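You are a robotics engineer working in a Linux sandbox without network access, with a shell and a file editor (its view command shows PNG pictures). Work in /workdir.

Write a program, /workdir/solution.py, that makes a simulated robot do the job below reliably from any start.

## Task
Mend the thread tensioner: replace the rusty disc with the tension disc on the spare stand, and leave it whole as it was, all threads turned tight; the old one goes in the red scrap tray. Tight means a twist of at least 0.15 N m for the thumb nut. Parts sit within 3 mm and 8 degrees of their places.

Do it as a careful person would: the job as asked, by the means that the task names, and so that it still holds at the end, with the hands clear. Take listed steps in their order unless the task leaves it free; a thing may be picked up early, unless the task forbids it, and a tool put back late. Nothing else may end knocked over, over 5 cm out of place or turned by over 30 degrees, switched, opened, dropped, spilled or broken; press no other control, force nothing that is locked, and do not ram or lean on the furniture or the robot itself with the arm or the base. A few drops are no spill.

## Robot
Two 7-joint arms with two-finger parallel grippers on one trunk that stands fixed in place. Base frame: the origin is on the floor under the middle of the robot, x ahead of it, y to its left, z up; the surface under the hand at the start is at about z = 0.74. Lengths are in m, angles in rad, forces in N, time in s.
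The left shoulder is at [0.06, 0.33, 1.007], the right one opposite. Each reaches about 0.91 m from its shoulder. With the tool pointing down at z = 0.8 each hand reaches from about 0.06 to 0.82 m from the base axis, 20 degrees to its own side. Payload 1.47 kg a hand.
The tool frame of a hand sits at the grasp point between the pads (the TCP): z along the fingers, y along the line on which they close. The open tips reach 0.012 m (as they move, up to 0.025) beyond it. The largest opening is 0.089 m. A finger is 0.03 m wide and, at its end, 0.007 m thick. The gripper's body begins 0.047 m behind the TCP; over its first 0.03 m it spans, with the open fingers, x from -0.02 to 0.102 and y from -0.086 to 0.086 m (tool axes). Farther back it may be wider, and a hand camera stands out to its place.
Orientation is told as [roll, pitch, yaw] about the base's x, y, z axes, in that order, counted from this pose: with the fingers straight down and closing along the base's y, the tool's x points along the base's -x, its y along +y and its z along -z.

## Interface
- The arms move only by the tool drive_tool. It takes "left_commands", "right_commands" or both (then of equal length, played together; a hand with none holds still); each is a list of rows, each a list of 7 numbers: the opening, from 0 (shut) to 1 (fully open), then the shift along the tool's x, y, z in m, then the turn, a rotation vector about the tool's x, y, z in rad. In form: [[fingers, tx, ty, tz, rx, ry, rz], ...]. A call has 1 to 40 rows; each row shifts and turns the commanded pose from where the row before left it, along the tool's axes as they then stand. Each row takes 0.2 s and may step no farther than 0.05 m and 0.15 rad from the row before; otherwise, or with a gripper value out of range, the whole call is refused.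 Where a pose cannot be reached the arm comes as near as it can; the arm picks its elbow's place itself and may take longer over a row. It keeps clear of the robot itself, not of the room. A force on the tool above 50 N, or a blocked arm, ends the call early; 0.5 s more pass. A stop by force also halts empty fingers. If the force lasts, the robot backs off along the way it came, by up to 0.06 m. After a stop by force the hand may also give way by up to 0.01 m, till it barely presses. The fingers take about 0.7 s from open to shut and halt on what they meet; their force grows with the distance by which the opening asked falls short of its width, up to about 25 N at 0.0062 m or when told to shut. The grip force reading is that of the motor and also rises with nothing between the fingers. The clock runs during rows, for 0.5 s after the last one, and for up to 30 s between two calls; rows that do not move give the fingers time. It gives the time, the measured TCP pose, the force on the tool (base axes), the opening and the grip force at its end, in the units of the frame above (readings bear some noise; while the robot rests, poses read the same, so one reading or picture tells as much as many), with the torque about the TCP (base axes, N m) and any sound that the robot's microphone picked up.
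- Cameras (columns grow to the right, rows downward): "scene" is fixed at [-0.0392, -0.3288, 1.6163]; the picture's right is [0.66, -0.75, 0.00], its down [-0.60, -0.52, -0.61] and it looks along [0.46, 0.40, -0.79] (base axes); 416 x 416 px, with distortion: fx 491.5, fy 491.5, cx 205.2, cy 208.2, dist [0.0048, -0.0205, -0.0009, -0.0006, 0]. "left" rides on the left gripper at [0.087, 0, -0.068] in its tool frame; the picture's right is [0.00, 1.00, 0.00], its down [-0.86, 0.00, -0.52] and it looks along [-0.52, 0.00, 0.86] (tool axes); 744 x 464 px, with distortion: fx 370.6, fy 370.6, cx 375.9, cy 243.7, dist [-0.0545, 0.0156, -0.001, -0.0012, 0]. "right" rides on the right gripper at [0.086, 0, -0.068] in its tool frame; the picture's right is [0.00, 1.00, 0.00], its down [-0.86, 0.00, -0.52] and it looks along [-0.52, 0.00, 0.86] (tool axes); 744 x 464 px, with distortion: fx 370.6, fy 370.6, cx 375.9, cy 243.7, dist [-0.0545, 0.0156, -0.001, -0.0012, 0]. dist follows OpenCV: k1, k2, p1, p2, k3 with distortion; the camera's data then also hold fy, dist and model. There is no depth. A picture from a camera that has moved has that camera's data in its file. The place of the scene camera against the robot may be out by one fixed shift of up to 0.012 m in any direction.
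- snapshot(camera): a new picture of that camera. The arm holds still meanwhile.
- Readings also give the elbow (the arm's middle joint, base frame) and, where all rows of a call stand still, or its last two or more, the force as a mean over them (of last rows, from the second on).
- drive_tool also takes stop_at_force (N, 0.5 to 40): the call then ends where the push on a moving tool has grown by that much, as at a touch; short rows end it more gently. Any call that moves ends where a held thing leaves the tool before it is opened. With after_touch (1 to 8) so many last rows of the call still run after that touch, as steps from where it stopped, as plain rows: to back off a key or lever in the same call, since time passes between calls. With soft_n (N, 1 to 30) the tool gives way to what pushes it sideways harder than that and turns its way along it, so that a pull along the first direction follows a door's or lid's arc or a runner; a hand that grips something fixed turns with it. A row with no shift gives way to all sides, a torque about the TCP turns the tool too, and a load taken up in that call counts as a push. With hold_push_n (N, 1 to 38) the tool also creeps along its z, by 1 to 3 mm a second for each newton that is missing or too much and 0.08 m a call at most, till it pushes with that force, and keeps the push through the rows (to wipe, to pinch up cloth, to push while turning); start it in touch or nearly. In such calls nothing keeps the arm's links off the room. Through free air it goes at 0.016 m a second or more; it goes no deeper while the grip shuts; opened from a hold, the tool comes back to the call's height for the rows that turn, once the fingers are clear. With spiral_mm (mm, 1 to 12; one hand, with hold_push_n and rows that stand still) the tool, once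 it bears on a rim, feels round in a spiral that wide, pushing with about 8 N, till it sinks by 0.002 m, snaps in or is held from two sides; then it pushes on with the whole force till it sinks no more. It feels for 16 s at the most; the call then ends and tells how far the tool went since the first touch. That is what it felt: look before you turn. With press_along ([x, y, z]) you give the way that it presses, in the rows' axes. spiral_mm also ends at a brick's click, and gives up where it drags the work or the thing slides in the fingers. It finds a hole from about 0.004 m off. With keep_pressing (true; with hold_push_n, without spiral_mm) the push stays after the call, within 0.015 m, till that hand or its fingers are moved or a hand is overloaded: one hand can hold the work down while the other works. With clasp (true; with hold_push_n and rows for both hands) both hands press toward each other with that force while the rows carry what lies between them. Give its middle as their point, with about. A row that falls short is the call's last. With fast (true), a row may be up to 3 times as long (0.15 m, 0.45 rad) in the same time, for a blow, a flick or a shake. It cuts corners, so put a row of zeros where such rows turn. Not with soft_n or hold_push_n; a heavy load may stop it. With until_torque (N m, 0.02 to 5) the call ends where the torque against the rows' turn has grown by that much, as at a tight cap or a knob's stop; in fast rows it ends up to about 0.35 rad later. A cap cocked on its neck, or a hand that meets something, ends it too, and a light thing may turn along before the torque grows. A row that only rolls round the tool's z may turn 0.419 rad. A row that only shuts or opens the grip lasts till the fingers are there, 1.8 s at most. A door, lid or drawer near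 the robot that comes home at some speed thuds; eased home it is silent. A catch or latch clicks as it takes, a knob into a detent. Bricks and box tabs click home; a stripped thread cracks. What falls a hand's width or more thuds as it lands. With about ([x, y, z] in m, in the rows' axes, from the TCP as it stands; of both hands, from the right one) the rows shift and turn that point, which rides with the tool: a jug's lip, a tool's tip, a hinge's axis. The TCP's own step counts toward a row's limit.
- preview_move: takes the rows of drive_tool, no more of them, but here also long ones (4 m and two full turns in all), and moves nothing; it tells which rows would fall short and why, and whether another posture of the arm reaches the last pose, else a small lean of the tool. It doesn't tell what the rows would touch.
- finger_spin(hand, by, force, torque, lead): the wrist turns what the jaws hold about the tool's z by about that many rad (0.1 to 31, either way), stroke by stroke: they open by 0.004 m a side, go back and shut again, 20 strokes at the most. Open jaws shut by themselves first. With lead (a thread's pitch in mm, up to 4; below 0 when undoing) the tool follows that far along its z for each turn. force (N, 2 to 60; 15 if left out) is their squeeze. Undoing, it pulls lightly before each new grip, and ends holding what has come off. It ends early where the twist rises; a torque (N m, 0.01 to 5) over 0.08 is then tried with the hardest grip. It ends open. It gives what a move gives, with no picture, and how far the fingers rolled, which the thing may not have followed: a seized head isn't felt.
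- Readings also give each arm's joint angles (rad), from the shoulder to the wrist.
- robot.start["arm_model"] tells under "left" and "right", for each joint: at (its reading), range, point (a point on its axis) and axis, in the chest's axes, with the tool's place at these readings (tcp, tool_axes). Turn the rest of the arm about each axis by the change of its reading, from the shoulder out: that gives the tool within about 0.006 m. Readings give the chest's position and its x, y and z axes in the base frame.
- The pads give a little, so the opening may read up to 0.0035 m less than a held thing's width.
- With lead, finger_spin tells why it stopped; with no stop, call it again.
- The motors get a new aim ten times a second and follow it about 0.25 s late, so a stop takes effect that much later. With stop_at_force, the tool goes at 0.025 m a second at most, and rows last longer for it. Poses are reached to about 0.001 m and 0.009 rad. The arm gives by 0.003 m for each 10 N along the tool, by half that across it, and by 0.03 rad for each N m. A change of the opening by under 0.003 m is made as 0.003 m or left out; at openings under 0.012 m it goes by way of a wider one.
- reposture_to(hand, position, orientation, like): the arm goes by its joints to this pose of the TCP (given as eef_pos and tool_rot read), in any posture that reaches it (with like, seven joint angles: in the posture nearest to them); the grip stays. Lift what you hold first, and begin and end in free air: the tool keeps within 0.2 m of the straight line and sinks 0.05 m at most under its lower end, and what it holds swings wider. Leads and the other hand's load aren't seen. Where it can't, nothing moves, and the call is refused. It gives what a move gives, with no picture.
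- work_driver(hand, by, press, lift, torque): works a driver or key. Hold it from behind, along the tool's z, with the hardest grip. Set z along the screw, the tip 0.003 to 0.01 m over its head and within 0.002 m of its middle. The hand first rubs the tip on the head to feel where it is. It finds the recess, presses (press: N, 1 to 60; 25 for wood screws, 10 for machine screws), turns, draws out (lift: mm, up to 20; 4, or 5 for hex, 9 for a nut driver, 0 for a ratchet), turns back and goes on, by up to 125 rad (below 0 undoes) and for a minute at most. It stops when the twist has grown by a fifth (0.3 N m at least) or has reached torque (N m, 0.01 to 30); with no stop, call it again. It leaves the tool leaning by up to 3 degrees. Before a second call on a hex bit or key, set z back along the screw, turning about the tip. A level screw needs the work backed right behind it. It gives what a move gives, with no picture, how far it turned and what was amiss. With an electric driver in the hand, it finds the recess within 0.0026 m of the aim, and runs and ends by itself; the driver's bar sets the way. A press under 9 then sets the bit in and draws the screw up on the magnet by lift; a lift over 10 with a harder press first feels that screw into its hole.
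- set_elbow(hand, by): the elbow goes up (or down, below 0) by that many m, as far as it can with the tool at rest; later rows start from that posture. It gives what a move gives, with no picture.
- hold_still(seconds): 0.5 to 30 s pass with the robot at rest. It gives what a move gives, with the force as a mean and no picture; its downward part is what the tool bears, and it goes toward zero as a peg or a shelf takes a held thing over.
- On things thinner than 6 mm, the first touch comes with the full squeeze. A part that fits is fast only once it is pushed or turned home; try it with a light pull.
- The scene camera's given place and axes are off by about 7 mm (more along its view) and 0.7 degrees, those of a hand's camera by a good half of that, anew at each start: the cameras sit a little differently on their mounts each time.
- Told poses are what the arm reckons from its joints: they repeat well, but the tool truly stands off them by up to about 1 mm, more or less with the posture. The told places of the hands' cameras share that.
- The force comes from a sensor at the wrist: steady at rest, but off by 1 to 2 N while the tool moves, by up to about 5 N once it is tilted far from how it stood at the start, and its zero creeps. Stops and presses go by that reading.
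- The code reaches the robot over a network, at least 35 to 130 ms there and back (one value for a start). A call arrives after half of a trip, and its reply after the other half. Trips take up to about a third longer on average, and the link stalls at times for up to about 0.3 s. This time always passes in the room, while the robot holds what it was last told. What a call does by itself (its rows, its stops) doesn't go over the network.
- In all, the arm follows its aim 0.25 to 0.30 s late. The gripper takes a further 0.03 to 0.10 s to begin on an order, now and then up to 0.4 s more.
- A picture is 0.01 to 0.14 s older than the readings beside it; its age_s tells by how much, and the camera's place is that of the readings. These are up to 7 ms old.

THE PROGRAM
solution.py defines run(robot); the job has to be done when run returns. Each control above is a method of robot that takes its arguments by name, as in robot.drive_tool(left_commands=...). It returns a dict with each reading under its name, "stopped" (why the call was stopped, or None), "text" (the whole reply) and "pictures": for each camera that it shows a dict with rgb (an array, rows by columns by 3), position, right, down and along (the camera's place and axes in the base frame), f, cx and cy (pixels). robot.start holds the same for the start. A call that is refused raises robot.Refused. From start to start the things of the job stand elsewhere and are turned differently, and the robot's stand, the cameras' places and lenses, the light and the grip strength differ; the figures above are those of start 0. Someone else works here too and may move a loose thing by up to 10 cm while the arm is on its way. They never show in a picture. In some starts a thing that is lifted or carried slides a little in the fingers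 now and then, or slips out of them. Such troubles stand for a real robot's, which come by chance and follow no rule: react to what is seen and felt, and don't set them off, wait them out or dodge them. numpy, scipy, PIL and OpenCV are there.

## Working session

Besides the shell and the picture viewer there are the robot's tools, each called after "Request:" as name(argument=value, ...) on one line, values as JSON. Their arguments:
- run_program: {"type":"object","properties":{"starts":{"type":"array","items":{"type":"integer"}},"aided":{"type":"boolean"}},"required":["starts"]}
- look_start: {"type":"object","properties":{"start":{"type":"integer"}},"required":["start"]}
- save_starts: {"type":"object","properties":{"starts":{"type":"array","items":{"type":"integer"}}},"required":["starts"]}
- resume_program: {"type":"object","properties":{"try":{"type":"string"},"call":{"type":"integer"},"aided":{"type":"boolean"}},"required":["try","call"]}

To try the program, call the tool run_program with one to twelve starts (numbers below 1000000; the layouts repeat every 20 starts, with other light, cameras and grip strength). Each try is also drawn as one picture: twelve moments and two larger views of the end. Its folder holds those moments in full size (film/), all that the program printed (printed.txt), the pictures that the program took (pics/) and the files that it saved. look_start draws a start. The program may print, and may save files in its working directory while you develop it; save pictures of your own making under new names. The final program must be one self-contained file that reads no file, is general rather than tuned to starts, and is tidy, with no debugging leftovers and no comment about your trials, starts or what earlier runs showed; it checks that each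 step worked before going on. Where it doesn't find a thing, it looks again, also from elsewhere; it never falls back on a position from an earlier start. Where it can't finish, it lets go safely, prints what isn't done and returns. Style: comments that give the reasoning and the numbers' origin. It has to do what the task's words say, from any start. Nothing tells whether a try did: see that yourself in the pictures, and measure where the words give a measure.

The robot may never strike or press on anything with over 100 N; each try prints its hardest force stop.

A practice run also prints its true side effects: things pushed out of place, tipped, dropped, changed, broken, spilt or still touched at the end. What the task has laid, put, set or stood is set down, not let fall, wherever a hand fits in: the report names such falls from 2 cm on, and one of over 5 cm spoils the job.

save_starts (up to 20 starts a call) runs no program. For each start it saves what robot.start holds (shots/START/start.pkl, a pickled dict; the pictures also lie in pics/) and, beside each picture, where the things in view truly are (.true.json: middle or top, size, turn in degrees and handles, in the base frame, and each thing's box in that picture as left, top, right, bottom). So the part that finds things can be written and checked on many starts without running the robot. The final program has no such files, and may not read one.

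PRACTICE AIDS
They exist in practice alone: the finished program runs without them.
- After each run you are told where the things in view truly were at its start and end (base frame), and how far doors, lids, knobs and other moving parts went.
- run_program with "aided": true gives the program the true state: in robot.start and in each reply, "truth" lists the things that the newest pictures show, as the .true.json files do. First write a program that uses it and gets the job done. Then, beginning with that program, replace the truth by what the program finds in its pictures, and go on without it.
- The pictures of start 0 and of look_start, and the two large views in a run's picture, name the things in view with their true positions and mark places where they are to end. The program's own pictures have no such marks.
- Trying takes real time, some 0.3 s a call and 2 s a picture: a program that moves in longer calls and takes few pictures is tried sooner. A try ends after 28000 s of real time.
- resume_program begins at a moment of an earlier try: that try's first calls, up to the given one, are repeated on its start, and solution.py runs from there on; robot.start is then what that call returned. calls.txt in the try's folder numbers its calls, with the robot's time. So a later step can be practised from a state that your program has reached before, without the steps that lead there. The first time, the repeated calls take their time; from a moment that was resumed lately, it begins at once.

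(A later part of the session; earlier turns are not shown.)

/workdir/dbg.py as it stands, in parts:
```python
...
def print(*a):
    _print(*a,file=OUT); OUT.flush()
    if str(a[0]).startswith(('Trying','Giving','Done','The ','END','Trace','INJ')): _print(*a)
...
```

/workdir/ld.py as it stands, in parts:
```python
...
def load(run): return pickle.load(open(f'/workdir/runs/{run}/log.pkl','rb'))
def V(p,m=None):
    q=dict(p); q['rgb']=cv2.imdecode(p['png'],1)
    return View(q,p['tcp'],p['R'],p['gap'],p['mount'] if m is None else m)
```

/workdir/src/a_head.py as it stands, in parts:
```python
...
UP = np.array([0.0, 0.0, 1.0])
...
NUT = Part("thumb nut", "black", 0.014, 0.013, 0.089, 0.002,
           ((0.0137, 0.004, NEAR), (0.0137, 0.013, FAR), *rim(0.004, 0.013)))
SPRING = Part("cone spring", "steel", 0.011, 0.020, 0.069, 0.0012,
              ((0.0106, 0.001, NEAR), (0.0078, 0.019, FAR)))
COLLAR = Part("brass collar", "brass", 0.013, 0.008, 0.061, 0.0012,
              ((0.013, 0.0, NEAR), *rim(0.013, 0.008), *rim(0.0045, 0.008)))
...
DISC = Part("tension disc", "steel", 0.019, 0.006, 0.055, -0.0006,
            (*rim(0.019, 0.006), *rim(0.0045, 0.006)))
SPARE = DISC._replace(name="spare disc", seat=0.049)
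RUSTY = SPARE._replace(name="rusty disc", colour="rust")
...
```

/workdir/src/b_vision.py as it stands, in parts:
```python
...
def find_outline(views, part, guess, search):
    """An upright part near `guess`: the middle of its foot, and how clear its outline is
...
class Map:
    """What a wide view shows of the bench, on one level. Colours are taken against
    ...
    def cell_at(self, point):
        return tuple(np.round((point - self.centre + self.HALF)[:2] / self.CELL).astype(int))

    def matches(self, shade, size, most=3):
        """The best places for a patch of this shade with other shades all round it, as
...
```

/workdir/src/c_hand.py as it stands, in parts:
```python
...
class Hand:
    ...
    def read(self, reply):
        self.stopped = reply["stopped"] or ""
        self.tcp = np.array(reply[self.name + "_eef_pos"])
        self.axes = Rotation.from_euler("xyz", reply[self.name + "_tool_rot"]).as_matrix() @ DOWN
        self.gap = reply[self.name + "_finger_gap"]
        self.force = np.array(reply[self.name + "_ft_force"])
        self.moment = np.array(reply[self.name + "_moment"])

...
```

Request:
run_program(starts=[1,2,3,4,6,7,9,13], aided=true)

```text
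start 1: the program ran to its end; ended at 552 s after 262 calls; force stops 0; side effects: none; picture: runs/013_start1/film.png
truly, at the start (base frame, m): tension disc middle [0.603, 0.053, 0.764], turned -103.0 degrees; tension disc middle [0.58, 0.21, 0.798], turned -90.0 degrees; brass collar middle [0.58, 0.21, 0.805], turned -90.0 degrees; cone spring middle [0.58, 0.21, 0.819], turned -90.0 degrees; thumb nut middle [0.58, 0.21, 0.835], turned -90.0 degrees; rusty disc middle [0.58, 0.21, 0.792], turned -90.0 degrees; red scrap tray top [0.515, -0.128, 0.744], turned -117.0 degrees; scrap tray middle [0.515, -0.128, 0.755], turned -117.0 degrees; spare stand middle [0.594, 0.056, 0.754], turned -103.0 degrees; peg board middle [0.58, 0.46, 0.754], turned -90.0 degrees
truly, at the end (base frame, m): tension disc middle [0.581, 0.21, 0.792], turned -92.0 degrees; tension disc middle [0.619, 0.531, 0.764], turned -60.0 degrees; brass collar middle [0.621, 0.46, 0.765], turned -64.0 degrees; cone spring middle [0.54, 0.5, 0.771], turned -57.0 degrees; thumb nut middle [0.605, 0.342, 0.751], turned -150.0 degrees; rusty disc middle [0.518, -0.126, 0.747], turned -124.0 degrees; red scrap tray top [0.515, -0.128, 0.744], turned -117.0 degrees; peg board middle [0.58, 0.46, 0.754], turned -90.0 degrees
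Trying again: it slipped out of the fingers.
Trying again: the tension disc isn't between the fingers.
Trying again: the tension disc isn't between the fingers.
Trying again: the tension disc isn't between the fingers.
Trying again: the tension disc isn't between the fingers.
Trying again: the tension disc isn't between the fingers.
Giving up: the tension disc keeps getting away. Not done: refit the tension disc; refit the brass collar; refit the cone spring; refit the thumb nut.
END t=552 pics=48

start 2: the program ran to its end; ended at 847 s after 350 calls; force stops 0; side effects: none; picture: runs/013_start2/film.png
truly, at the start (base frame, m): tension disc middle [0.538, -0.086, 0.764], turned -59.0 degrees; tension disc middle [0.43, 0.11, 0.798], turned -90.0 degrees; brass collar middle [0.43, 0.11, 0.805], turned -90.0 degrees; cone spring middle [0.43, 0.11, 0.819], turned -90.0 degrees; thumb nut middle [0.43, 0.11, 0.835], turned -90.0 degrees; rusty disc middle [0.43, 0.11, 0.792], turned -90.0 degrees; red scrap tray top [0.353, -0.123, 0.744], turned -121.0 degrees; scrap tray middle [0.353, -0.123, 0.755], turned -121.0 degrees; spare stand middle [0.53, -0.091, 0.754], turned -59.0 degrees; peg board middle [0.43, 0.36, 0.754], turned -90.0 degrees
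truly, at the end (base frame, m): tension disc middle [0.43, 0.11, 0.792], turned -44.0 degrees; tension disc middle [0.43, 0.11, 0.798], turned -87.0 degrees; brass collar middle [0.431, 0.11, 0.805], turned -87.0 degrees; cone spring middle [0.431, 0.11, 0.819], turned -91.0 degrees; thumb nut middle [0.43, 0.11, 0.835], turned 75.0 degrees; rusty disc middle [0.353, -0.124, 0.747], turned -115.0 degrees; red scrap tray top [0.353, -0.123, 0.744], turned -121.0 degrees; peg board middle [0.431, 0.359, 0.754], turned -90.0 degrees
Done: the spare disc is fitted, the nut is tight and the rusty disc is in the tray.
END t=847 pics=69

start 3: the program ran to its end; ended at 321 s after 105 calls; force stops 0; side effects: none; picture: runs/013_start3/film.png
truly, at the start (base frame, m): tension disc middle [0.489, -0.027, 0.764], turned -97.0 degrees; tension disc middle [0.43, 0.21, 0.798], turned -90.0 degrees; brass collar middle [0.43, 0.21, 0.805], turned -90.0 degrees; cone spring middle [0.43, 0.21, 0.819], turned -90.0 degrees; thumb nut middle [0.43, 0.21, 0.835], turned -90.0 degrees; rusty disc middle [0.43, 0.21, 0.792], turned -90.0 degrees; red scrap tray top [0.289, -0.09, 0.744], turned -84.0 degrees; peg board middle [0.43, 0.46, 0.754], turned -90.0 degrees; spare stand middle [0.48, -0.025, 0.754], turned -97.0 degrees; scrap tray middle [0.289, -0.09, 0.755], turned -84.0 degrees; leaflet middle [0.717, 0.109, 0.873], turned -80.0 degrees
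truly, at the end (base frame, m): tension disc middle [0.489, -0.027, 0.764], turned -97.0 degrees; tension disc middle [0.43, 0.21, 0.798], turned -90.0 degrees; brass collar middle [0.43, 0.21, 0.805], turned -90.0 degrees; cone spring middle [0.32, 0.21, 0.75], turned -86.0 degrees; thumb nut middle [0.471, 0.389, 0.768], turned 117.0 degrees; rusty disc middle [0.43, 0.21, 0.792], turned -90.0 degrees; red scrap tray top [0.289, -0.09, 0.744], turned -84.0 degrees; peg board middle [0.43, 0.46, 0.754], turned -90.0 degrees
Trying again: the cone spring doesn't sit square in the fingers.
Trying again: the cone spring isn't between the fingers.
Giving up: it found no way there; nothing moved. Not done: take off the cone spring; take off the brass collar; take off the tension disc; put the rusty disc in the tray; fit the spare disc; refit the tension disc; refit the brass collar; refit the cone spring; refit the thumb nut.
END t=321 pics=24

start 4: the program ran to its end; ended at 753 s after 306 calls; force stops 0; side effects: none; picture: runs/013_start4/film.png
truly, at the start (base frame, m): tension disc middle [0.451, 0.016, 0.764], turned -90.0 degrees; tension disc middle [0.48, 0.16, 0.798], turned -90.0 degrees; brass collar middle [0.48, 0.16, 0.805], turned -90.0 degrees; cone spring middle [0.48, 0.16, 0.819], turned -90.0 degrees; thumb nut middle [0.48, 0.16, 0.835], turned -90.0 degrees; rusty disc middle [0.48, 0.16, 0.792], turned -90.0 degrees; red scrap tray top [0.366, -0.149, 0.744], turned -97.0 degrees; scrap tray middle [0.366, -0.149, 0.755], turned -97.0 degrees; leaflet middle [0.731, 0.219, 0.873], turned -89.0 degrees; peg board middle [0.48, 0.41, 0.754], turned -90.0 degrees; spare stand middle [0.441, 0.016, 0.754], turned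 -90.0 degrees
truly, at the end (base frame, m): tension disc middle [0.481, 0.16, 0.792], turned -74.0 degrees; tension disc middle [0.48, 0.159, 0.798], turned -89.0 degrees; brass collar middle [0.48, 0.16, 0.805], turned -90.0 degrees; cone spring middle [0.48, 0.159, 0.819], turned -83.0 degrees; thumb nut middle [0.48, 0.16, 0.835], turned 67.0 degrees; rusty disc middle [0.369, -0.149, 0.747], turned -125.0 degrees; red scrap tray top [0.366, -0.149, 0.744], turned -97.0 degrees; peg board middle [0.48, 0.41, 0.754], turned -90.0 degrees
Done: the spare disc is fitted, the nut is tight and the rusty disc is in the tray.
END t=753 pics=62

start 6: the program ran to its end; ended at 763 s after 301 calls; force stops 0; side effects: none; picture: runs/013_start6/film.png
truly, at the start (base frame, m): tension disc middle [0.41, 0.073, 0.764], turned -78.0 degrees; tension disc middle [0.43, 0.21, 0.798], turned -90.0 degrees; brass collar middle [0.43, 0.21, 0.805], turned -90.0 degrees; cone spring middle [0.43, 0.21, 0.819], turned -90.0 degrees; thumb nut middle [0.43, 0.21, 0.835], turned -90.0 degrees; rusty disc middle [0.43, 0.21, 0.792], turned -90.0 degrees; red scrap tray top [0.464, -0.136, 0.744], turned -70.0 degrees; scrap tray middle [0.464, -0.136, 0.755], turned -70.0 degrees; spare stand middle [0.4, 0.07, 0.754], turned -78.0 degrees; peg board middle [0.43, 0.46, 0.754], turned -90.0 degrees; leaflet middle [0.746, 0.175, 0.873], turned -91.0 degrees
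truly, at the end (base frame, m): tension disc middle [0.43, 0.21, 0.792], turned -60.0 degrees; tension disc middle [0.43, 0.21, 0.798], turned -92.0 degrees; brass collar middle [0.43, 0.21, 0.805], turned -91.0 degrees; cone spring middle [0.43, 0.209, 0.819], turned -89.0 degrees; thumb nut middle [0.43, 0.21, 0.835], turned 62.0 degrees; peg board middle [0.43, 0.46, 0.754], turned -90.0 degrees
Done: the spare disc is fitted, the nut is tight and the rusty disc is in the tray.
END t=763 pics=61

start 7: the program ran to its end; ended at 598 s after 296 calls; force stops 0; side effects: none; picture: runs/013_start7/film.png
truly, at the start (base frame, m): tension disc middle [0.577, -0.07, 0.764], turned -117.0 degrees; tension disc middle [0.48, 0.11, 0.798], turned -90.0 degrees; brass collar middle [0.48, 0.11, 0.805], turned -90.0 degrees; cone spring middle [0.48, 0.11, 0.819], turned -90.0 degrees; thumb nut middle [0.48, 0.11, 0.835], turned -90.0 degrees; rusty disc middle [0.48, 0.11, 0.792], turned -90.0 degrees; red scrap tray top [0.419, -0.125, 0.744], turned -108.0 degrees; peg board middle [0.48, 0.36, 0.754], turned -90.0 degrees; scrap tray middle [0.419, -0.125, 0.755], turned -108.0 degrees; spare stand middle [0.568, -0.066, 0.754], turned -117.0 degrees
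truly, at the end (base frame, m): tension disc middle [0.48, 0.111, 0.792], turned -97.0 degrees; tension disc middle [0.481, 0.11, 0.798], turned -90.0 degrees; brass collar middle [0.481, 0.11, 0.805], turned -89.0 degrees; cone spring middle [0.483, 0.3, 0.759], turned -67.0 degrees; thumb nut middle [0.52, 0.289, 0.767], turned 115.0 degrees; rusty disc middle [0.417, -0.125, 0.747], turned -111.0 degrees; red scrap tray top [0.419, -0.125, 0.744], turned -108.0 degrees; peg board middle [0.48, 0.36, 0.754], turned -90.0 degrees
Trying again: it slipped out of the fingers.
Giving up: it found no way there; nothing moved. Not done: refit the cone spring; refit the thumb nut.
END t=598 pics=63

start 9: the program ran to its end; ended at 797 s after 319 calls; force stops 0; side effects: none; picture: runs/013_start9/film.png
truly, at the start (base frame, m): tension disc middle [0.553, 0.01, 0.764], turned -101.0 degrees; tension disc middle [0.48, 0.16, 0.798], turned -90.0 degrees; brass collar middle [0.48, 0.16, 0.805], turned -90.0 degrees; cone spring middle [0.48, 0.16, 0.819], turned -90.0 degrees; thumb nut middle [0.48, 0.16, 0.835], turned -90.0 degrees; rusty disc middle [0.48, 0.16, 0.792], turned -90.0 degrees; red scrap tray top [0.395, -0.135, 0.744], turned -63.0 degrees; peg board middle [0.48, 0.41, 0.754], turned -90.0 degrees; scrap tray middle [0.395, -0.135, 0.755], turned -63.0 degrees; spare stand middle [0.543, 0.012, 0.754], turned -101.0 degrees; leaflet middle [0.789, 0.18, 0.873], turned -85.0 degrees
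truly, at the end (base frame, m): tension disc middle [0.48, 0.16, 0.792], turned -143.0 degrees; tension disc middle [0.479, 0.16, 0.798], turned -85.0 degrees; brass collar middle [0.48, 0.16, 0.805], turned -89.0 degrees; cone spring middle [0.48, 0.16, 0.819], turned -82.0 degrees; thumb nut middle [0.48, 0.16, 0.835], turned 73.0 degrees; peg board middle [0.48, 0.41, 0.754], turned -90.0 degrees
Trying again: it slipped out of the fingers.
Done: the spare disc is fitted, the nut is tight and the rusty disc is in the tray.
END t=797 pics=66

start 13: the program ran to its end; ended at 810 s after 349 calls; force stops 0; side effects: none; picture: runs/013_start13/film.png
truly, at the start (base frame, m): tension disc middle [0.644, -0.139, 0.764], turned -92.0 degrees; tension disc middle [0.58, 0.06, 0.798], turned -90.0 degrees; brass collar middle [0.58, 0.06, 0.805], turned -90.0 degrees; cone spring middle [0.58, 0.06, 0.819], turned -90.0 degrees; thumb nut middle [0.58, 0.06, 0.835], turned -90.0 degrees; rusty disc middle [0.58, 0.06, 0.792], turned -90.0 degrees; red scrap tray top [0.452, -0.247, 0.744], turned -75.0 degrees; scrap tray middle [0.452, -0.247, 0.755], turned -75.0 degrees; spare stand middle [0.634, -0.139, 0.754], turned -92.0 degrees
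truly, at the end (base frame, m): tension disc middle [0.581, 0.06, 0.792], turned -73.0 degrees; tension disc middle [0.581, 0.06, 0.798], turned -89.0 degrees; brass collar middle [0.58, 0.059, 0.805], turned -89.0 degrees; cone spring middle [0.58, 0.059, 0.819], turned -88.0 degrees; thumb nut middle [0.58, 0.06, 0.835], turned 73.0 degrees; scrap tray middle [0.452, -0.247, 0.755], turned -75.0 degrees; peg board middle [0.581, 0.308, 0.754], turned -90.0 degrees
Done: the spare disc is fitted, the nut is tight and the rusty disc is in the tray.
END t=810 pics=69
```

```bash
cd /workdir && cat runs/013_start1/dbg.txt | cut -c1-260
```

```text
      lower True [ 0.2  0.  12.5] [ 0.  -0.4  0.4]
  feel_post  [0.7 0.7 0.5]
calibrate  ('left', array([-9.5,  0.8,  3. , -0.1,  1.3, -4.7]), array([579.5, 208.5, 740.5]))
survey peg board [618.8 388.8 740.5]
survey scrap tray [ 516.4 -128.5  740.5]
survey spare stand [602.2  51.3 740.5]
take_from_post thumb nut  t=56
  spin  (array([579., 208., 860.]), 0.0416, -17.994, '')
  spin  (array([578.9, 208.2, 862.4]), 0.0411, -15.882, '')
  spin  (array([578.7, 208.2, 869.8]), 0.0273, -6.283, 'it has come off its thread and is still held')
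      #11 check_grasp outline [-0.8  0. ] 0.76 ('true-seen', array([ 0.7,  2.1, -1.5]), 'tilt', 0)
  check_grasp thumb nut  (array([-1.7,  0. , 28.3]), 0.0273)
put_on_board thumb nut  t=252
      #12 pin [ 0.5 -1.4] 0.90
      #13 pin [0.3 0.3] 0.88
        #14 check_grasp outline [-2.6  0.3] 0.44 ('true-seen', array([ 2.3,  0.5, -4.1]), 'tilt', 0)
    check_grasp thumb nut  (array([-4.4,  0. , 28.3]), 0.0268)
      lower False [-0.3  0.4 -0.6] [-0.1  0.1 -0.8]
      lower True [0.4 0.1 6.5] [-0.4  0.1  0.4]
      #15 let_go outline [4.7 0.6] 0.28 ('true-seen', array([ 41.9, -12.7,  17. ]), 'tilt', 160)
take_from_post cone spring  t=277
        #16 check_grasp outline [0.5 0.4] 0.65 ('true-seen', array([-1.9,  1.2,  0.2]), 'tilt', 0)
    check_grasp cone spring  (array([ 1.2, -0. , 26.3]), 0.0208)
put_on_board cone spring  t=292
      #17 pin [ 1.2 -1.6] 0.88
      #18 pin [-0.1  0.1] 0.85
        #19 check_grasp outline [-0.3  0.5] 0.55 ('true-seen', array([-1.4, -0.1,  0.3]), 'tilt', 0)
    check_grasp cone spring  (array([ 0.8, -0. , 26.3]), 0.0208)
      lower False [ 0.4  0.7 -0.9] [-0.1  0.1 -0.5]
      lower True [0.9 0.8 4. ] [ 0.2 -0.3 -0.5]
      #20 let_go outline [-0.6  0.3] 0.83 ('true-seen', array([-1.4,  0.2,  0.5]), 'tilt', 0)
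take_from_post brass collar  t=313
        #21 check_grasp outline [0.9 0.1] 0.57 ('true-seen', array([-1.9,  0.8,  0.6]), 'tilt', 0)
    check_grasp brass collar  (array([ 0.9,  0. , 25.8]), 0.0255)
put_on_board brass collar  t=328
      #22 pin [ 0.4 -0.5] 0.89
      #23 pin [ 0.6 -1.2] 0.88
        #24 check_grasp outline [-0.3  0.1] 0.59 ('true-seen', array([-2. ,  0.8,  1. ]), 'tilt', 0)
    check_grasp brass collar  (array([ 0.6,  0. , 25.8]), 0.0255)
      lower False [ 0.4  0.2 -1.3] [ 0.   0.2 -0.7]
      lower True [1.2 0.2 4.1] [ 0.2 -0.2  0.2]
      #25 let_go outline [-0.6 -0.5] 0.73 ('true-seen', array([-2.2,  0.7,  0.5]), 'tilt', 0)
take_from_post tension disc  t=344
        #26 check_grasp outline [1.4 0.2] 0.58 ('true-seen', array([-2.2,  0.6,  1. ]), 'tilt', 0)
    check_grasp tension disc  (array([ 1.2, -0. , 24.4]), 0.0377)
put_on_board tension disc  t=355
      #27 pin [ 1.1 -2.1] 0.85
      #28 pin [-0.1  0.3] 0.79
        #29 check_grasp outline [-0.1  0.3] 0.56 ('true-seen', array([-3. ,  0.5,  0.8]), 'tilt', 1)
    check_grasp tension disc  (array([ 1.1, -0. , 24.4]), 0.0377)
      lower False [-0.2 -0.6 -0.9] [ 0.  -0.1 -1. ]
      lower True [ 1.  -0.3  4.3] [ 0.   0.6 -0.3]
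      #30 let_go outline [-0.6 -0.8] 0.83 ('true-seen', array([-2. ,  0.8,  0.5]), 'tilt', 0)
take_from_post rusty disc  t=371
        #31 check_grasp outline [0.8 0.1] 0.61 ('true-seen', array([-1.6,  0.5,  0.1]), 'tilt', 0)
    check_grasp rusty disc  (array([ 0.5,  0. , 23.5]), 0.0377)
put_in_tray rusty disc  t=390
      #33 check_grasp outline [0.6 0.1] 0.66 ('true-seen', array([-2.9,  1.6,  0.8]), 'tilt', 0)
  check_grasp rusty disc  (array([ 1. ,  0. , 23.5]), 0.0377)
      lower True [ 0.3 -0.1  8.6] [0.6 0.  0. ]
  touch_down rusty disc  1.4992429971592003
      #34 let_go outline [-0.8 -0.1] 0.69 ('true-seen', array([-3. ,  1. ,  0.5]), 'tilt', 0)
take_from_stand spare disc  t=410
      #36 visit outline [0.9 0.3] 0.87 ('true-seen', array([-2.4,  0.9,  0.5]), 'tilt', 0)
      #37 visit outline [-0.2  0.3] 0.85 ('true-seen', array([-2.2,  0.6,  0.5]), 'tilt', 0)
        #38 check_grasp outline [0.2 0.3] 0.55 ('true-seen', array([-3.4,  1. ,  1. ]), 'tilt', 0)
    check_grasp spare disc  (array([ 0.4,  0. , 23.8]), 0.0377)
put_on_post spare disc  t=430
        #39 check_grasp outline [-0.6  0. ] 0.59 ('true-seen', array([-2.7,  0.7,  0.1]), 'tilt', 0)
    check_grasp spare disc  (array([-0.2,  0. , 23.8]), 0.0377)
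      lower False [0.  0.1 0.1] [ 0.3  0.6 -0.7]
      lower True [ 0.3 -0.  34.8] [0.2 0.  0. ]
    feel_for_hole  (array([579.4, 207.9, 812.9]), ['the left tool went since the first touch: [-0.0003, -0.0003, -0.0312]', 'stopped in row 3 (left hand): it sank and bears again, or is held from'])
      lower True [ 0.  -0.3  3.7] [0.  0.5 0.2]
      #40 let_go outline [ 0.6 -0.8] 0.53 ('true-seen', array([-2.7,  1.1,  0.5]), 'tilt', 0)
take_from_board tension disc  t=451
      #41 visit outline [-1.   0.2] 0.80 ('true-seen', array([-1.6, -0.3,  0.5]), 'tilt', 0)
      #42 visit outline [ 0.2 -0.7] 0.81 ('true-seen', array([-1.8,  0.5,  0.5]), 'tilt', 0)
    !! take tension disc  Lost it slipped out of the fingers
  !! take_from_board tension disc  Lost it slipped out of the fingers
Trying again: it slipped out of the fingers.
retrieve tension disc  t=469
    #43 retrieve outline [ 3.7 -0.5] 0.43 ('true-seen', array([-5.8,  0.7,  6.5]), 'tilt', 0)
  take_from_post tension disc  t=475
      !! take tension disc  Lost the tension disc isn't between the fingers
    !! take_from_post tension disc  Lost the tension disc isn't between the fingers
  !! retrieve tension disc  Lost the tension disc isn't between the fingers
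Trying again: the tension disc isn't between the fingers.
retrieve tension disc  t=484
    #44 retrieve outline [ 3.2 -0.3] 0.42 ('true-seen', array([-4.5,  1.2,  6.5]), 'tilt', 0)
  take_from_post tension disc  t=489
      !! take tension disc  Lost the tension disc isn't between the fingers
    !! take_from_post tension disc  Lost the tension disc isn't between the fingers
  !! retrieve tension disc  Lost the tension disc isn't between the fingers
Trying again: the tension disc isn't between the fingers.
retrieve tension disc  t=500
    #45 retrieve outline [ 3.6 -0.1] 0.42 ('true-seen', array([-5.7,  0.4,  6.5]), 'tilt', 0)
  take_from_post tension disc  t=504
      !! take tension disc  Lost the tension disc isn't between the fingers
    !! take_from_post tension disc  Lost the tension disc isn't between the fingers
  !! retrieve tension disc  Lost the tension disc isn't between the fingers
Trying again: the tension disc isn't between the fingers.
retrieve tension disc  t=513
    #46 retrieve outline [ 3.4 -0.2] 0.40 ('true-seen', array([-5.4,  0.5,  6.5]), 'tilt', 0)
  take_from_post tension disc  t=518
      !! take tension disc  Lost the tension disc isn't between the fingers
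    !! take_from_post tension disc  Lost the tension disc isn't between the fingers
  !! retrieve tension disc  Lost the tension disc isn't between the fingers
Trying again: the tension disc isn't between the fingers.
retrieve tension disc  t=532
    #47 retrieve outline [3.5 0.5] 0.42 ('true-seen', array([-5.4,  1.2,  6.5]), 'tilt', 0)
  take_from_post tension disc  t=536
      !! take tension disc  Lost the tension disc isn't between the fingers
    !! take_from_post tension disc  Lost the tension disc isn't between the fingers
  !! retrieve tension disc  Lost the tension disc isn't between the fingers
Trying again: the tension disc isn't between the fingers.
Giving up: the tension disc keeps getting away. Not done: refit the tension disc; refit the brass collar; refit the cone spring; refit the thumb nut.
END t=552 pics=48
```

```bash
cd /workdir && cat runs/013_start3/dbg.txt | cut -c1-260; echo; tail -32 runs/013_start7/dbg.txt | cut -c1-260
```

```text
      lower True [-0.4  0.7 12.4] [0.4 0.3 0.4]
  feel_post  [ 0.3 -0.1  0.4]
calibrate  ('left', array([-4.7, -7.9,  3.9,  5.1, -1. , -2.1]), array([430.3, 210. , 740.4]))
survey peg board [472.2 391.1 740.4]
survey scrap tray [288.3 -85.7 740.4]
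survey spare stand [488.1 -24.5 740.4]
take_from_post thumb nut  t=61
  spin  (array([430.4, 209.9, 860.5]), 0.0421, -17.471, '')
  spin  (array([430.5, 209.8, 865.4]), 0.0421, -15.708, '')
  spin  (array([429.7, 209.9, 870.9]), 0.0281, -6.283, 'it has come off its thread and is still held')
      #12 check_grasp outline [0.4 0.5] 0.79 ('true-seen', array([-0.5,  0.2,  0.5]), 'tilt', 0)
  check_grasp thumb nut  (array([ 0.2,  0. , 29.5]), 0.0281)
put_on_board thumb nut  t=244
      #13 pin [-1.9 -0.7] 0.86
      #14 pin [ 0.1 -0.2] 0.85
        #15 check_grasp outline [-0.8  0.3] 0.63 ('true-seen', array([0.1, 0. , 0.1]), 'tilt', 0)
    check_grasp thumb nut  (array([-0.6,  0. , 29.5]), 0.0281)
      lower False [ 0.  -0.2 -0.7] [ 0.3  0.  -0.1]
      lower True [ 0.5 -0.7  4.3] [ 0.1  0.1 -0.1]
      #16 let_go outline [ 0.3 -0.6] 0.57 ('true-seen', array([ 0.4, -0.5, -0.1]), 'tilt', 0)
take_from_post cone spring  t=264
        #17 check_grasp outline [-0.8  0.3] 0.66 ('true-seen', array([ 0.9, -0.2,  0.5]), 'tilt', 0)
    check_grasp cone spring  (array([-1. , -0. , 25.9]), 0.0208)
put_on_board cone spring  t=274
      #18 pin [-2.1 -2. ] 0.84
      #19 pin [ 0.2 -0.3] 0.84
        #20 check_grasp outline [-0.2  0.5] 0.26 ('true-seen', array([ 1.5, -1.1,  4.8]), 'tilt', 0)
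      !! check_grasp cone spring  Lost the cone spring doesn't sit square in the fingers
    !! slip_over cone spring  Lost the cone spring doesn't sit square in the fingers
  !! put_on_board cone spring  Lost the cone spring doesn't sit square in the fingers
Trying again: the cone spring doesn't sit square in the fingers.
retrieve cone spring  t=282
  lay_aside cone spring  t=282
        lower True [-0.1  0.1 12.6] [0.3 0.1 0.1]
    touch_down cone spring  5.699629425144459
    #21 retrieve outline [2.8 0.6] 0.34 ('true-seen', array([88.8, 60.7, 69.4]), 'tilt', 0)
  take_from_post cone spring  t=303
      !! take cone spring  Lost the cone spring isn't between the fingers
    !! take_from_post cone spring  Lost the cone spring isn't between the fingers
  !! retrieve cone spring  Lost the cone spring isn't between the fingers
Trying again: the cone spring isn't between the fingers.
retrieve cone spring  t=311
    #22 retrieve outline [2.6 0.2] 0.32 ('true-seen', array([89.2, 61.1, 69.3]), 'tilt', 0)
    !! size_up cone spring  Refused it found no way there; nothing moved
  !! retrieve cone spring  Refused it found no way there; nothing moved
Giving up: it found no way there; nothing moved. Not done: take off the cone spring; take off the brass collar; take off the tension disc; put the rusty disc in the tray; fit the spare disc; refit the tension disc; refit the brass collar; refit the cone spring
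END t=321 pics=24

put_on_post tension disc  t=504
        #51 check_grasp outline [-0.2 -0.3] 0.56 ('true-seen', array([-0.1,  0.4, -0.1]), 'tilt', 0)
    check_grasp tension disc  (array([ 1. , -0. , 23.9]), 0.0376)
      lower False [ 0.5 -0.2 -0.2] [ 0.3 -0.1 -0.3]
      lower True [ 0.5 -0.4  4. ] [-0.3 -0.3  0.2]
      #52 let_go outline [-0.   0.1] 0.48 ('true-seen', array([-0.6, -0.6,  0.2]), 'tilt', 0)
take_from_board brass collar  t=526
      #53 visit outline [0.1 0.5] 0.75 ('true-seen', array([-0. , -0.7,  0.2]), 'tilt', 0)
      #54 visit outline [0.2 0. ] 0.68 ('true-seen', array([-0.2, -0.7,  0.2]), 'tilt', 0)
        #55 check_grasp outline [-0.2  0.3] 0.55 ('true-seen', array([ 0.4, -0.5, -0.2]), 'tilt', 0)
    check_grasp brass collar  (array([ 0.2,  0. , 26. ]), 0.0256)
put_on_post brass collar  t=543
        #56 check_grasp outline [0.  0.5] 0.57 ('true-seen', array([ 0.3, -0.2, -0.1]), 'tilt', 0)
    check_grasp brass collar  (array([ 0.2,  0. , 26. ]), 0.0256)
      lower False [ 0.4 -0.2  0.1] [ 0.1 -0.1 -0.9]
      lower True [ 0.8 -0.6  3.7] [0.  0.  0.5]
      #57 let_go outline [-0.1  0.4] 0.43 ('true-seen', array([-0.5, -0.9,  0.2]), 'tilt', 0)
take_from_board cone spring  t=563
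      #58 visit outline [0.3 0.4] 0.78 ('true-seen', array([0.1, 0.2, 0.2]), 'tilt', 0)
      #59 visit outline [-0.2  0.2] 0.75 ('true-seen', array([ 0.3, -0. ,  0.2]), 'tilt', 0)
        #60 check_grasp outline [-0.2 -0. ] 0.70 ('true-seen', array([ 1.1, -0.6, -0. ]), 'tilt', 0)
    check_grasp cone spring  (array([ 0. ,  0. , 26.1]), 0.0195)
put_on_post cone spring  t=584
      HEARD ['heard: thud'] 586.1
  !! put_on_post cone spring  Lost it slipped out of the fingers
Trying again: it slipped out of the fingers.
retrieve cone spring  t=586
    #61 retrieve outline [3.2 0.2] 0.22 ('true-seen', array([-82.8, 172.1,  60.3]), 'tilt', 0)
    !! size_up cone spring  Refused it found no way there; nothing moved
  !! retrieve cone spring  Refused it found no way there; nothing moved
Giving up: it found no way there; nothing moved. Not done: refit the cone spring; refit the thumb nut.
END t=598 pics=63
```

```bash
cd /workdir && cat show.py ld.py && python3 show.py 013_start1 11,14,15,17 && cp pics/a.png pics/b.png && python3 show.py 013_start7 62 full; tail -5 runs/013_start7/calls.txt | cut -c1-400; tail -3 runs/013_start3/calls.txt | cut -c1-400; grep -n -B3 -A22 "Lost" runs/013_start9/dbg.txt | cut -c1-250 | head -40
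```

```text
import cv2,numpy as np,pickle,sys
# show.py run i,j,k [full]
L=pickle.load(open('runs/'+sys.argv[1]+'/log.pkl','rb'))
idx=[]
for a in sys.argv[2].split(','):
    if ':' in a: b,c=a.split(':'); idx+=range(int(b),min(int(c)+1,len(L)))
    else: idx.append(int(a))
full=len(sys.argv)>3
ims=[]
for i in idx:
    p=L[i]; im=cv2.imdecode(p['png'],1)[...,::-1].copy()
    if not full: im=cv2.resize(im[150:420,255:505],None,fx=1.2,fy=1.2,interpolation=cv2.INTER_CUBIC)
    im=np.clip(im*1.4,0,255).astype(np.uint8)
    cv2.putText(im,f"{i} {p['tag']}",(3,14),0,0.45,(0,255,255),1); ims.append(im)
n=min(2 if full else 4,len(ims))
while len(ims)%n: ims.append(ims[0]*0)
cv2.imwrite('pics/a.png',np.vstack([np.hstack(ims[i:i+n]) for i in range(0,len(ims),n)]))
import pickle,glob,sys
exec(''.join(open(f).read() for f in sorted(glob.glob('/workdir/src/[a-z]_*.py'))))
np.set_printoptions(precision=2,suppress=True,linewidth=220)
def load(run): return pickle.load(open(f'/workdir/runs/{run}/log.pkl','rb'))
def V(p,m=None):
    q=dict(p); q['rgb']=cv2.imdecode(p['png'],1)
    return View(q,p['tcp'],p['R'],p['gap'],p['mount'] if m is None else m)
291 592.6 s reposture_to
292 592.7 s snapshot
293 594.1 s drive_tool
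294 595.6 s drive_tool
295 597.5 s reposture_to
102 317.8 s drive_tool
103 319.3 s drive_tool
104 321.2 s reposture_to
63-take_from_stand spare disc  t=397
64-      #37 visit outline [0.1 0.2] 0.84 ('true-seen', array([-0.1, -0.9, -0.3]), 'tilt', 0)
65-      #38 visit outline [ 0. -0.] 0.85 ('true-seen', array([-0.2, -0.8, -0.3]), 'tilt', 0)
66:    !! take spare disc  Lost it slipped out of the fingers
67:  !! take_from_stand spare disc  Lost it slipped out of the fingers
68-Trying again: it slipped out of the fingers.
69-retrieve spare disc  t=419
70-    #39 retrieve outline [3.4 0.1] 0.15 ('true-seen', array([   6.7, -165.6,   27.7]), 'tilt', 0)
71-  size_up spare disc  (array([561.7,  10.2, 739.7]), array([552.7,  11.3, 760.7]), np.float64(0.74), {'name': 'tension disc', 'centre': [0.553, 0.011, 0.764], 'size': [0.038, 0.038, 0.006], 'yaw': -101.0, 'tilt': 0, 'foot_top_z': [0.761, 0.767]})
72-  roomiest_twist spare disc  1.8999999999999997
73-        #43 check_grasp outline [ 1.5 -0.3] 0.47 ('true-seen', array([-1.7,  0.5,  0.2]), 'tilt', 0)
74-    check_grasp spare disc  (array([ 1.6,  0. , 23.4]), 0.0381)
75-put_on_post spare disc  t=454
76-        #44 check_grasp outline [-0.4  0. ] 0.60 ('true-seen', array([-1.2, -0.2,  0.7]), 'tilt', 0)
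77-    check_grasp spare disc  (array([ 1.3,  0. , 23.4]), 0.0381)
78-      lower False [ 0.5  0.4 -0.4] [ 0.3 -0.3 -0.2]
79-      lower True [ 0.2 -0.4 36. ] [ 0.2 -0.1  0.4]
80-    feel_for_hole  (array([479.3, 160.4, 812.9]), ['the left tool went since the first touch: [-0.0015, 0.0007, -0.0313]', 'stopped in row 3 (left hand): it sank and bears again, or is held from'])
81-      lower True [ 0.5 -0.3  4.8] [0.3 0.  0.3]
82-      #45 let_go outline [-0.3  0.2] 0.48 ('true-seen', array([ 0.2, -0.1, -0.3]), 'tilt', 0)
83-take_from_board tension disc  t=479
84-      #46 visit outline [-0.7  0.7] 0.69 ('true-seen', array([-0.3, -0.1, -0.3]), 'tilt', 0)
85-      #47 visit outline [-0.1  0.1] 0.69 ('true-seen', array([-0.2, -0.2, -0.3]), 'tilt', 0)
86-        #48 check_grasp outline [0.1 0. ] 0.56 ('true-seen', array([ 0.4, -0.7, -0.5]), 'tilt', 0)
87-    check_grasp tension disc  (array([-0.6,  0. , 23.5]), 0.0381)
88-put_on_post tension disc  t=500
89-        #49 check_grasp outline [-0.4  0.2] 0.54 ('true-seen', array([ 0.4, -0.2, -1. ]), 'tilt', 0)
```

View /workdir/pics/b.png

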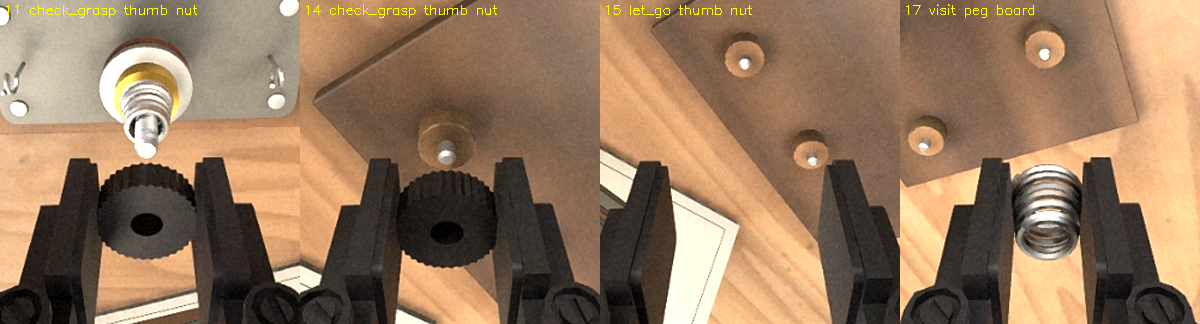

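View /workdir/pics/a.png

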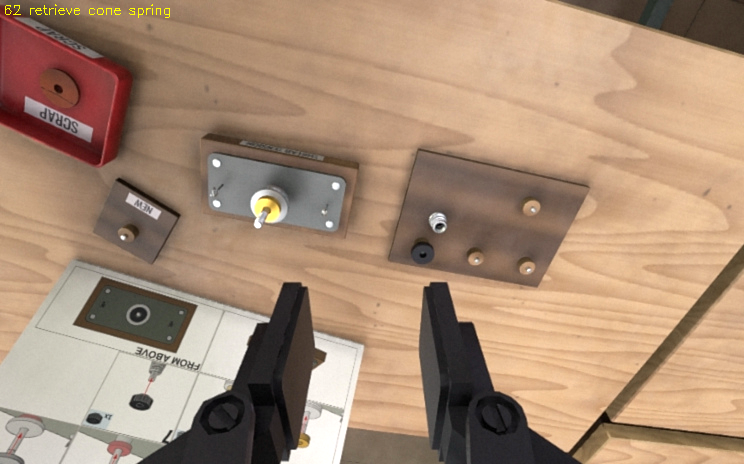

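```bash
cd /workdir && cat > t17.py <<'E'
from ld import *
import os
P={p.name:p for p in (NUT,SPRING,COLLAR,DISC,SPARE,RUSTY)}
for run in sorted(os.listdir('runs')):
    if not run.startswith(('012','013')): continue
    L=load(run); last=None
    for i,p in enumerate(L):
        ts=[t for t in p['truth'] if np.linalg.norm(np.array(t['centre'])-p['tcp'])<0.035 and t['name'] in P]
        if not ts or p['gap']>0.039: last=None; continue
        t=min(ts,key=lambda t:np.linalg.norm(np.array(t['centre'])-p['tcp']))
        g=(np.array(t['centre'])-p['tcp'])@p['R']*1000
        if last is not None and last[0]==t['name'] and (np.linalg.norm(g-last[1])>2 or t['tilt']>2): print(run,i,p['tag'],last[1],g,t['tilt'],p['gap'])
        last=(t['name'],g)
p=load('013_start7')[62]; v=V(p)
ch=Map(v,0.74+0.009+0.02)
for c in ('steel',):
    for m in ch.matches(ch.colours[c],0.022,8): print(m, cv2.blur(ch.colours['steel'],(31,31))[ch.cell_at(m[1])])
cv2.imwrite('pics/a.png',np.hstack([ch.colours[c] for c in ch.colours])*255)
print([ (t['name'],t['centre']) for t in p['truth']])
E
python3 t17.py; grep -B3 -A2 -h "slipped" runs/013_start7/dbg.txt | head -3; sed -n 283,292p runs/013_start7/calls.txt
```

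```text
012_start2 27 visit peg board [ 0.83 -0.88 21.4 ] [ 0.91 -0.5  24.1 ] 0 0.0369
013_start1 12 visit peg board [-1.02  2.09 20.29] [-2.05  1.03 17.8 ] 0 0.0268
013_start3 18 visit peg board [-0.16  0.08 16.4 ] [ 0.04  0.37 20.7 ] 0 0.0179
(np.float32(0.68445057), array([ 0.99, -0.16,  0.77]), 0.0) 0.5121927
(np.float32(0.6092234), array([0.74, 0.  , 0.77]), 0.0) 0.25824046
(np.float32(0.6008459), array([0.69, 0.2 , 0.77]), 0.0) 0.31546703
(np.float32(0.58441144), array([0.48, 0.3 , 0.77]), 0.0) 0.031104168
(np.float32(0.57771826), array([0.99, 0.21, 0.77]), 0.0) 0.6013386
(np.float32(0.5663023), array([0.99, 0.25, 0.77]), 0.0) 0.61180496
(np.float32(0.5485876), array([0.72, 0.01, 0.77]), 0.0) 0.29780027
(np.float32(0.49511385), array([ 0.98, -0.24,  0.77]), 0.0) 0.91596854
[('tension disc', [0.48, 0.111, 0.792]), ('tension disc', [0.481, 0.11, 0.798]), ('brass collar', [0.481, 0.11, 0.805]), ('cone spring', [0.483, 0.3, 0.759]), ('thumb nut', [0.52, 0.289, 0.767]), ('rusty disc', [0.417, -0.125, 0.747]), ('peg board', [0.48, 0.36, 0.754])]
    check_grasp cone spring  (array([ 0. ,  0. , 26.1]), 0.0195)
put_on_post cone spring  t=584
      HEARD ['heard: thud'] 586.1
283 580.2 s drive_tool
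284 581.5 s drive_tool
285 584.5 s drive_tool
286 584.5 s snapshot
287 586.1 s reposture_to
288 588.3 s drive_tool
289 590.3 s reposture_to
290 590.4 s snapshot
291 592.6 s reposture_to
292 592.7 s snapshot[ WARN:0@1.631] global loadsave.cpp:1063 imwrite_ Unsupported depth image for selected encoder is fallbacked to CV_8U.
```

View /workdir/pics/a.png

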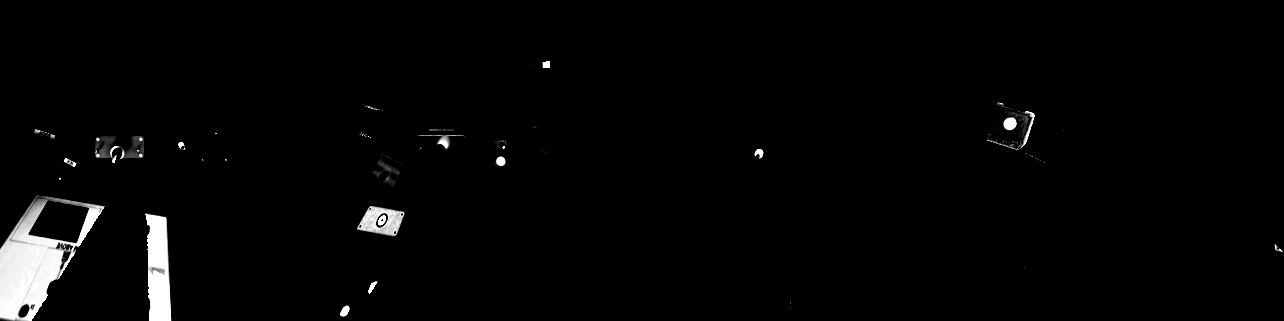

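```bash
cd /workdir && cat > t18.py <<'E'
from ld import *
import os,time
from collections import defaultdict
from multiprocessing import Pool
P={p.name:p for p in (NUT,SPRING,COLLAR,DISC,SPARE,RUSTY)}
def one(run):
    L=load(run); out=[]
    for i,p in enumerate(L):
        if not p['tag'].startswith('check_grasp'): continue
        ts=[t for t in p['truth'] if np.linalg.norm(np.array(t['centre'])-p['tcp'])<0.035 and t['name'] in P]
        if not ts: continue
        t=min(ts,key=lambda t:np.linalg.norm(np.array(t['centre'])-p['tcp'])); part=P[t['name']]
        foot=np.array(t['centre'])-part.height/2*UP; v=V(p)
        zs=np.arange(-8,8.1,1)
        r=[find_outline([v],part,foot+(v.origin-foot)/(v.origin-foot)[2]*z/1000,0.004) for z in zs]
        s=np.array([x[1] for x in r]); w=np.clip(s-(s.max()-0.15),0,None); z=(w*zs).sum()/w.sum()
        out.append((part.name,run,i,z,s.max(),s[8]))
    return out
if __name__=='__main__':
    R=sum(Pool(8).map(one,[r for r in sorted(os.listdir('runs')) if r.startswith('013')]),[])
    for n in P:
        a=[x for x in R if x[0]==n]
        if a: print(n,len(a),'z %.1f+-%.1f'%(np.mean([x[3] for x in a]),np.std([x[3] for x in a])),'score %.2f min %.2f'%(np.mean([x[4] for x in a]),np.min([x[4] for x in a])),np.array([x[3] for x in a]).round(1)[:30])
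E
nproc; time python3 t18.py; grep -h TWIST runs/013_*/dbg.txt; grep -h -A1 "is_tight" runs/013_*/dbg.txt | cut -c1-200
```

```text
2
thumb nut 26 z 0.7+-0.8 score 0.64 min 0.47 [ 0.6  1.1  0.8  1.9  1.7  1.8  1.2  0.8  1.5  1.1  0.1  0.7 -0.1  1.8  1.3  0.2  1.2  1.4  0.7  1.3 -0.1 -0.1 -0.7 -0.4 -1.4  0.3]
cone spring 27 z -1.6+-1.0 score 0.62 min 0.50 [-2.  -3.5 -1.4 -1.3  0.2 -1.5 -1.  -1.8 -0.2 -0.6 -1.8 -3.2 -2.2 -2.  -0.1 -2.3 -2.2 -2.8 -3.  -1.4 -1.1 -3.6 -0.4 -1.  -1.  -0.9 -0.3]
brass collar 26 z 0.2+-0.7 score 0.55 min 0.48 [ 0.2  1.1  1.4  1.5  0.6  1.3  0.8  0.3  0.1  0.4  0.3  0.1  0.1  0.   0.7  1.   0.8  0.3 -0.3  0.1 -0.7 -0.5 -1.4 -0.7 -0.8 -0.6]
tension disc 40 z 0.7+-0.8 score 0.58 min 0.42 [ 1.3  0.8  1.4  0.6  1.9  0.6 -1.8  2.2  0.8  1.8  0.9  0.7  0.4  0.1  0.6  1.6  1.4 -0.3  1.3  1.4  0.5  1.2  0.9  0.7  2.   1.9  0.7  1.2  0.1  0.4]
rusty disc 14 z 0.2+-0.6 score 0.63 min 0.58 [-0.6  0.1  0.8  0.1  0.3  1.3  0.2 -0.7  0.8  0.8 -0.5  0.6  0.5 -0.5]
   TWIST Mz -0.01 -0.2 turned 0.014 stopped in row 3 (left hand): the torque grew by the amount asked; the commanded pose is now the measured one
   TWIST Mz 0.09 -0.04 turned 0.007 stopped in row 3 (left hand): the torque grew by the amount asked; the commanded pose is now the measured one
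   TWIST Mz -0.03 -0.08 turned 0.045 stopped in row 7 (left hand): the torque grew by the amount asked; the commanded pose is now the measured one
   TWIST Mz 0.05 0.01 turned 0.030 stopped in row 5 (left hand): the torque grew by the amount asked; the commanded pose is now the measured one
   TWIST Mz 0.06 -0.05 turned 0.009 stopped in row 3 (left hand): the torque grew by the amount asked; the commanded pose is now the measured one
  is_tight thumb nut  True
      #68 let_go outline [ 0.7 -0.3] 0.65 ('true-seen', array([-0.5,  0.7,  1.7]), 'tilt', 0)
--
  is_tight thumb nut  True
      #68 let_go outline [1.2 0.5] 0.60 ('true-seen', array([ 0. , -0. ,  1.4]), 'tilt', 0)
--
  is_tight thumb nut  True
      #61 let_go outline [0.9 0.3] 0.66 ('true-seen', array([-0.5, -0. ,  0.9]), 'tilt', 0)
--
  is_tight thumb nut  True
      #60 let_go outline [ 0.1 -0.4] 0.64 ('true-seen', array([0. , 0.5, 1.2]), 'tilt', 0)
--
  is_tight thumb nut  True
      #65 let_go outline [0.  0.1] 0.62 ('true-seen', array([-0.1, -0. ,  0.2]), 'tilt', 0)
real	0m25.949s
user	0m36.497s
sys	0m6.719s
```

```bash
cd /workdir && cat > t19.py <<'E'
from ld import *
import os
from multiprocessing import Pool
P={p.name:p for p in (NUT,SPRING,COLLAR,DISC,SPARE,RUSTY)}
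ORDER=[SPARE,DISC,COLLAR,SPRING,NUT]
def one(run):
    L=load(run); out=[]
    txt=open(f'runs/{run}/dbg.txt').read()
    import re
    m=re.findall(r"calibrate.*'left'.*array\(\[([^\]]*)\]\)\)",txt)[0]; post=np.array([float(x) for x in m.split(',')])/1000
    for i,p in enumerate(L):
        if not p['tag'].startswith('let_go') or p['hand']!='left': continue
        part=[q for n,q in P.items() if p['tag'].endswith(n)][0]
        if np.linalg.norm((p['tcp']-post)[:2])>0.01: continue
        v=V(p)
        for q in ORDER[ORDER.index(part):][:2]:
            s=post+q.seat*UP
            f,c=find_outline([v],q,s,0.004); f2,c2=find_outline([v],q,s,0.0014)
            out.append((q.name,q is part,run,i,np.linalg.norm(f-s)*1000,c,c2))
    return out
if __name__=='__main__':
    R=sum(Pool(2).map(one,[r for r in sorted(os.listdir('runs')) if r.startswith(('012','013'))]),[])
    for n in P:
      for pres in (True,False):
        a=[x for x in R if x[0]==n and x[1]==pres]
        if a: print(n,pres,'\n off',np.array([x[4] for x in a]).round(1),'\n c',np.array([x[5] for x in a]),'\n tight',np.array([x[6] for x in a]))
E
python3 t19.py; grep -h "let_go outline" runs/013_*/dbg.txt | sed 's/.*outline//; s/(.*//' | tr '\n' ' ' | cut -c1-1500; echo;  grep -h "check_grasp outline" runs/013_*/dbg.txt | sed 's/.*outline \[ *//; s/ .*//' | sort -n | uniq -c | tr '\n' ';' | tr -s ' '
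```

```text
 [4.7 0.6] 0.28   [-0.6  0.3] 0.83   [-0.6 -0.5] 0.73   [-0.6 -0.8] 0.83   [-0.8 -0.1] 0.69   [ 0.6 -0.8] 0.53   [ 1.3 -1. ] 0.56   [-0.2 -0.9] 0.79   [-0.4 -0.1] 0.71   [-0.8 -0.4] 0.80   [-0.2  0. ] 0.65   [-0.   0.3] 0.51   [-0.  -0.3] 0.45   [ 0.4 -0.5] 0.47   [ 0.1 -1. ] 0.42   [ 0.7 -0.3] 0.65   [ 0.6 -0.6] 0.56   [-0.  -0.2] 0.81   [ 0.1 -0.4] 0.74   [ 0.1 -0. ] 0.84   [-1.  -0.5] 0.65   [0.8 0.4] 0.52   [ 0.7 -0.5] 0.50   [ 0.3 -0.2] 0.41   [-0.2 -0.5] 0.48   [1.2 0.5] 0.60   [ 0.3 -0.6] 0.57   [-0.5 -0.6] 0.57   [ 0.9 -0.3] 0.81   [-0.2 -0.6] 0.73   [-0.5 -0.3] 0.80   [-0.6  0.2] 0.68   [-0.9 -0.1] 0.51   [ 0.3 -1. ] 0.52   [-0.5  0.2] 0.49   [-0.1 -1.4] 0.54   [0.9 0.3] 0.66   [0.  0.7] 0.56   [-0.5  0.3] 0.82   [-0.8 -0.3] 0.76   [-0.7 -0.5] 0.85   [-1.2  0.2] 0.74   [-0.1  0.1] 0.52   [-0.4  0.4] 0.50   [-0.6 -0.7] 0.40   [ 0.1 -0.8] 0.59   [ 0.1 -0.4] 0.64   [-0.1 -0.4] 0.58   [0.2 0.8] 0.79   [-0.   0.6] 0.76   [-0.5 -0.2] 0.82   [ 2.1 -0.2] 0.67   [0.3 0.8] 0.52   [-0.   0.1] 0.48   [-0.1  0.4] 0.43   [-0.  -0.3] 0.56   [-0.2  0.2] 0.79   [-1.1 -0.3] 0.67   [-1.1  0.6] 0.70   [-0.5  0.2] 0.66   [-0.3  0.2] 0.48   [-0.5  0.1] 0.49   [0. 0.] 0.45   [-0.3 -0.2] 0.44   [0.  0.1] 0.62  

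 1 -2.7; 1 -2.6; 1 -2.2; 1 -1.7; 1 -1.; 7 -0.8; 4 -0.7; 6 -0.6; 3 -0.5; 5 -0.4; 5 -0.3; 15 -0.2; 13 -0.1; 6 -0.; 9 0.; 11 0.1; 12 0.2; 7 0.3; 3 0.4; 6 0.5; 3 0.6; 1 0.7; 2 0.8; 3 0.9; 1 1.; 2 1.1; 1 1.3; 2 1.4; 1 1.5;multiprocessing.pool.RemoteTraceback: 
"""
Traceback (most recent call last):
  File "/workdir/t19.py", line 8, in one
    txt=open(f'runs/{run}/dbg.txt').read()
        ~~~~^^^^^^^^^^^^^^^^^^^^^^^
FileNotFoundError: [Errno 2] No such file or directory: 'runs/012_start0/dbg.txt'
"""

The above exception was the direct cause of the following exception:

Traceback (most recent call last):
  File "/workdir/t19.py", line 22, in <module>
    R=sum(Pool(2).map(one,[r for r in sorted(os.listdir('runs')) if r.startswith(('012','013'))]),[])
          ~~~~~~~~~~~^^^^^^^^^^^^^^^^^^^^^^^^^^^^^^^^^^^^^^^^^^^^^^^^^^^^^^^^^^^^^^^^^^^^^^^^^^^^
FileNotFoundError: [Errno 2] No such file or directory: 'runs/012_start0/dbg.txt'
```

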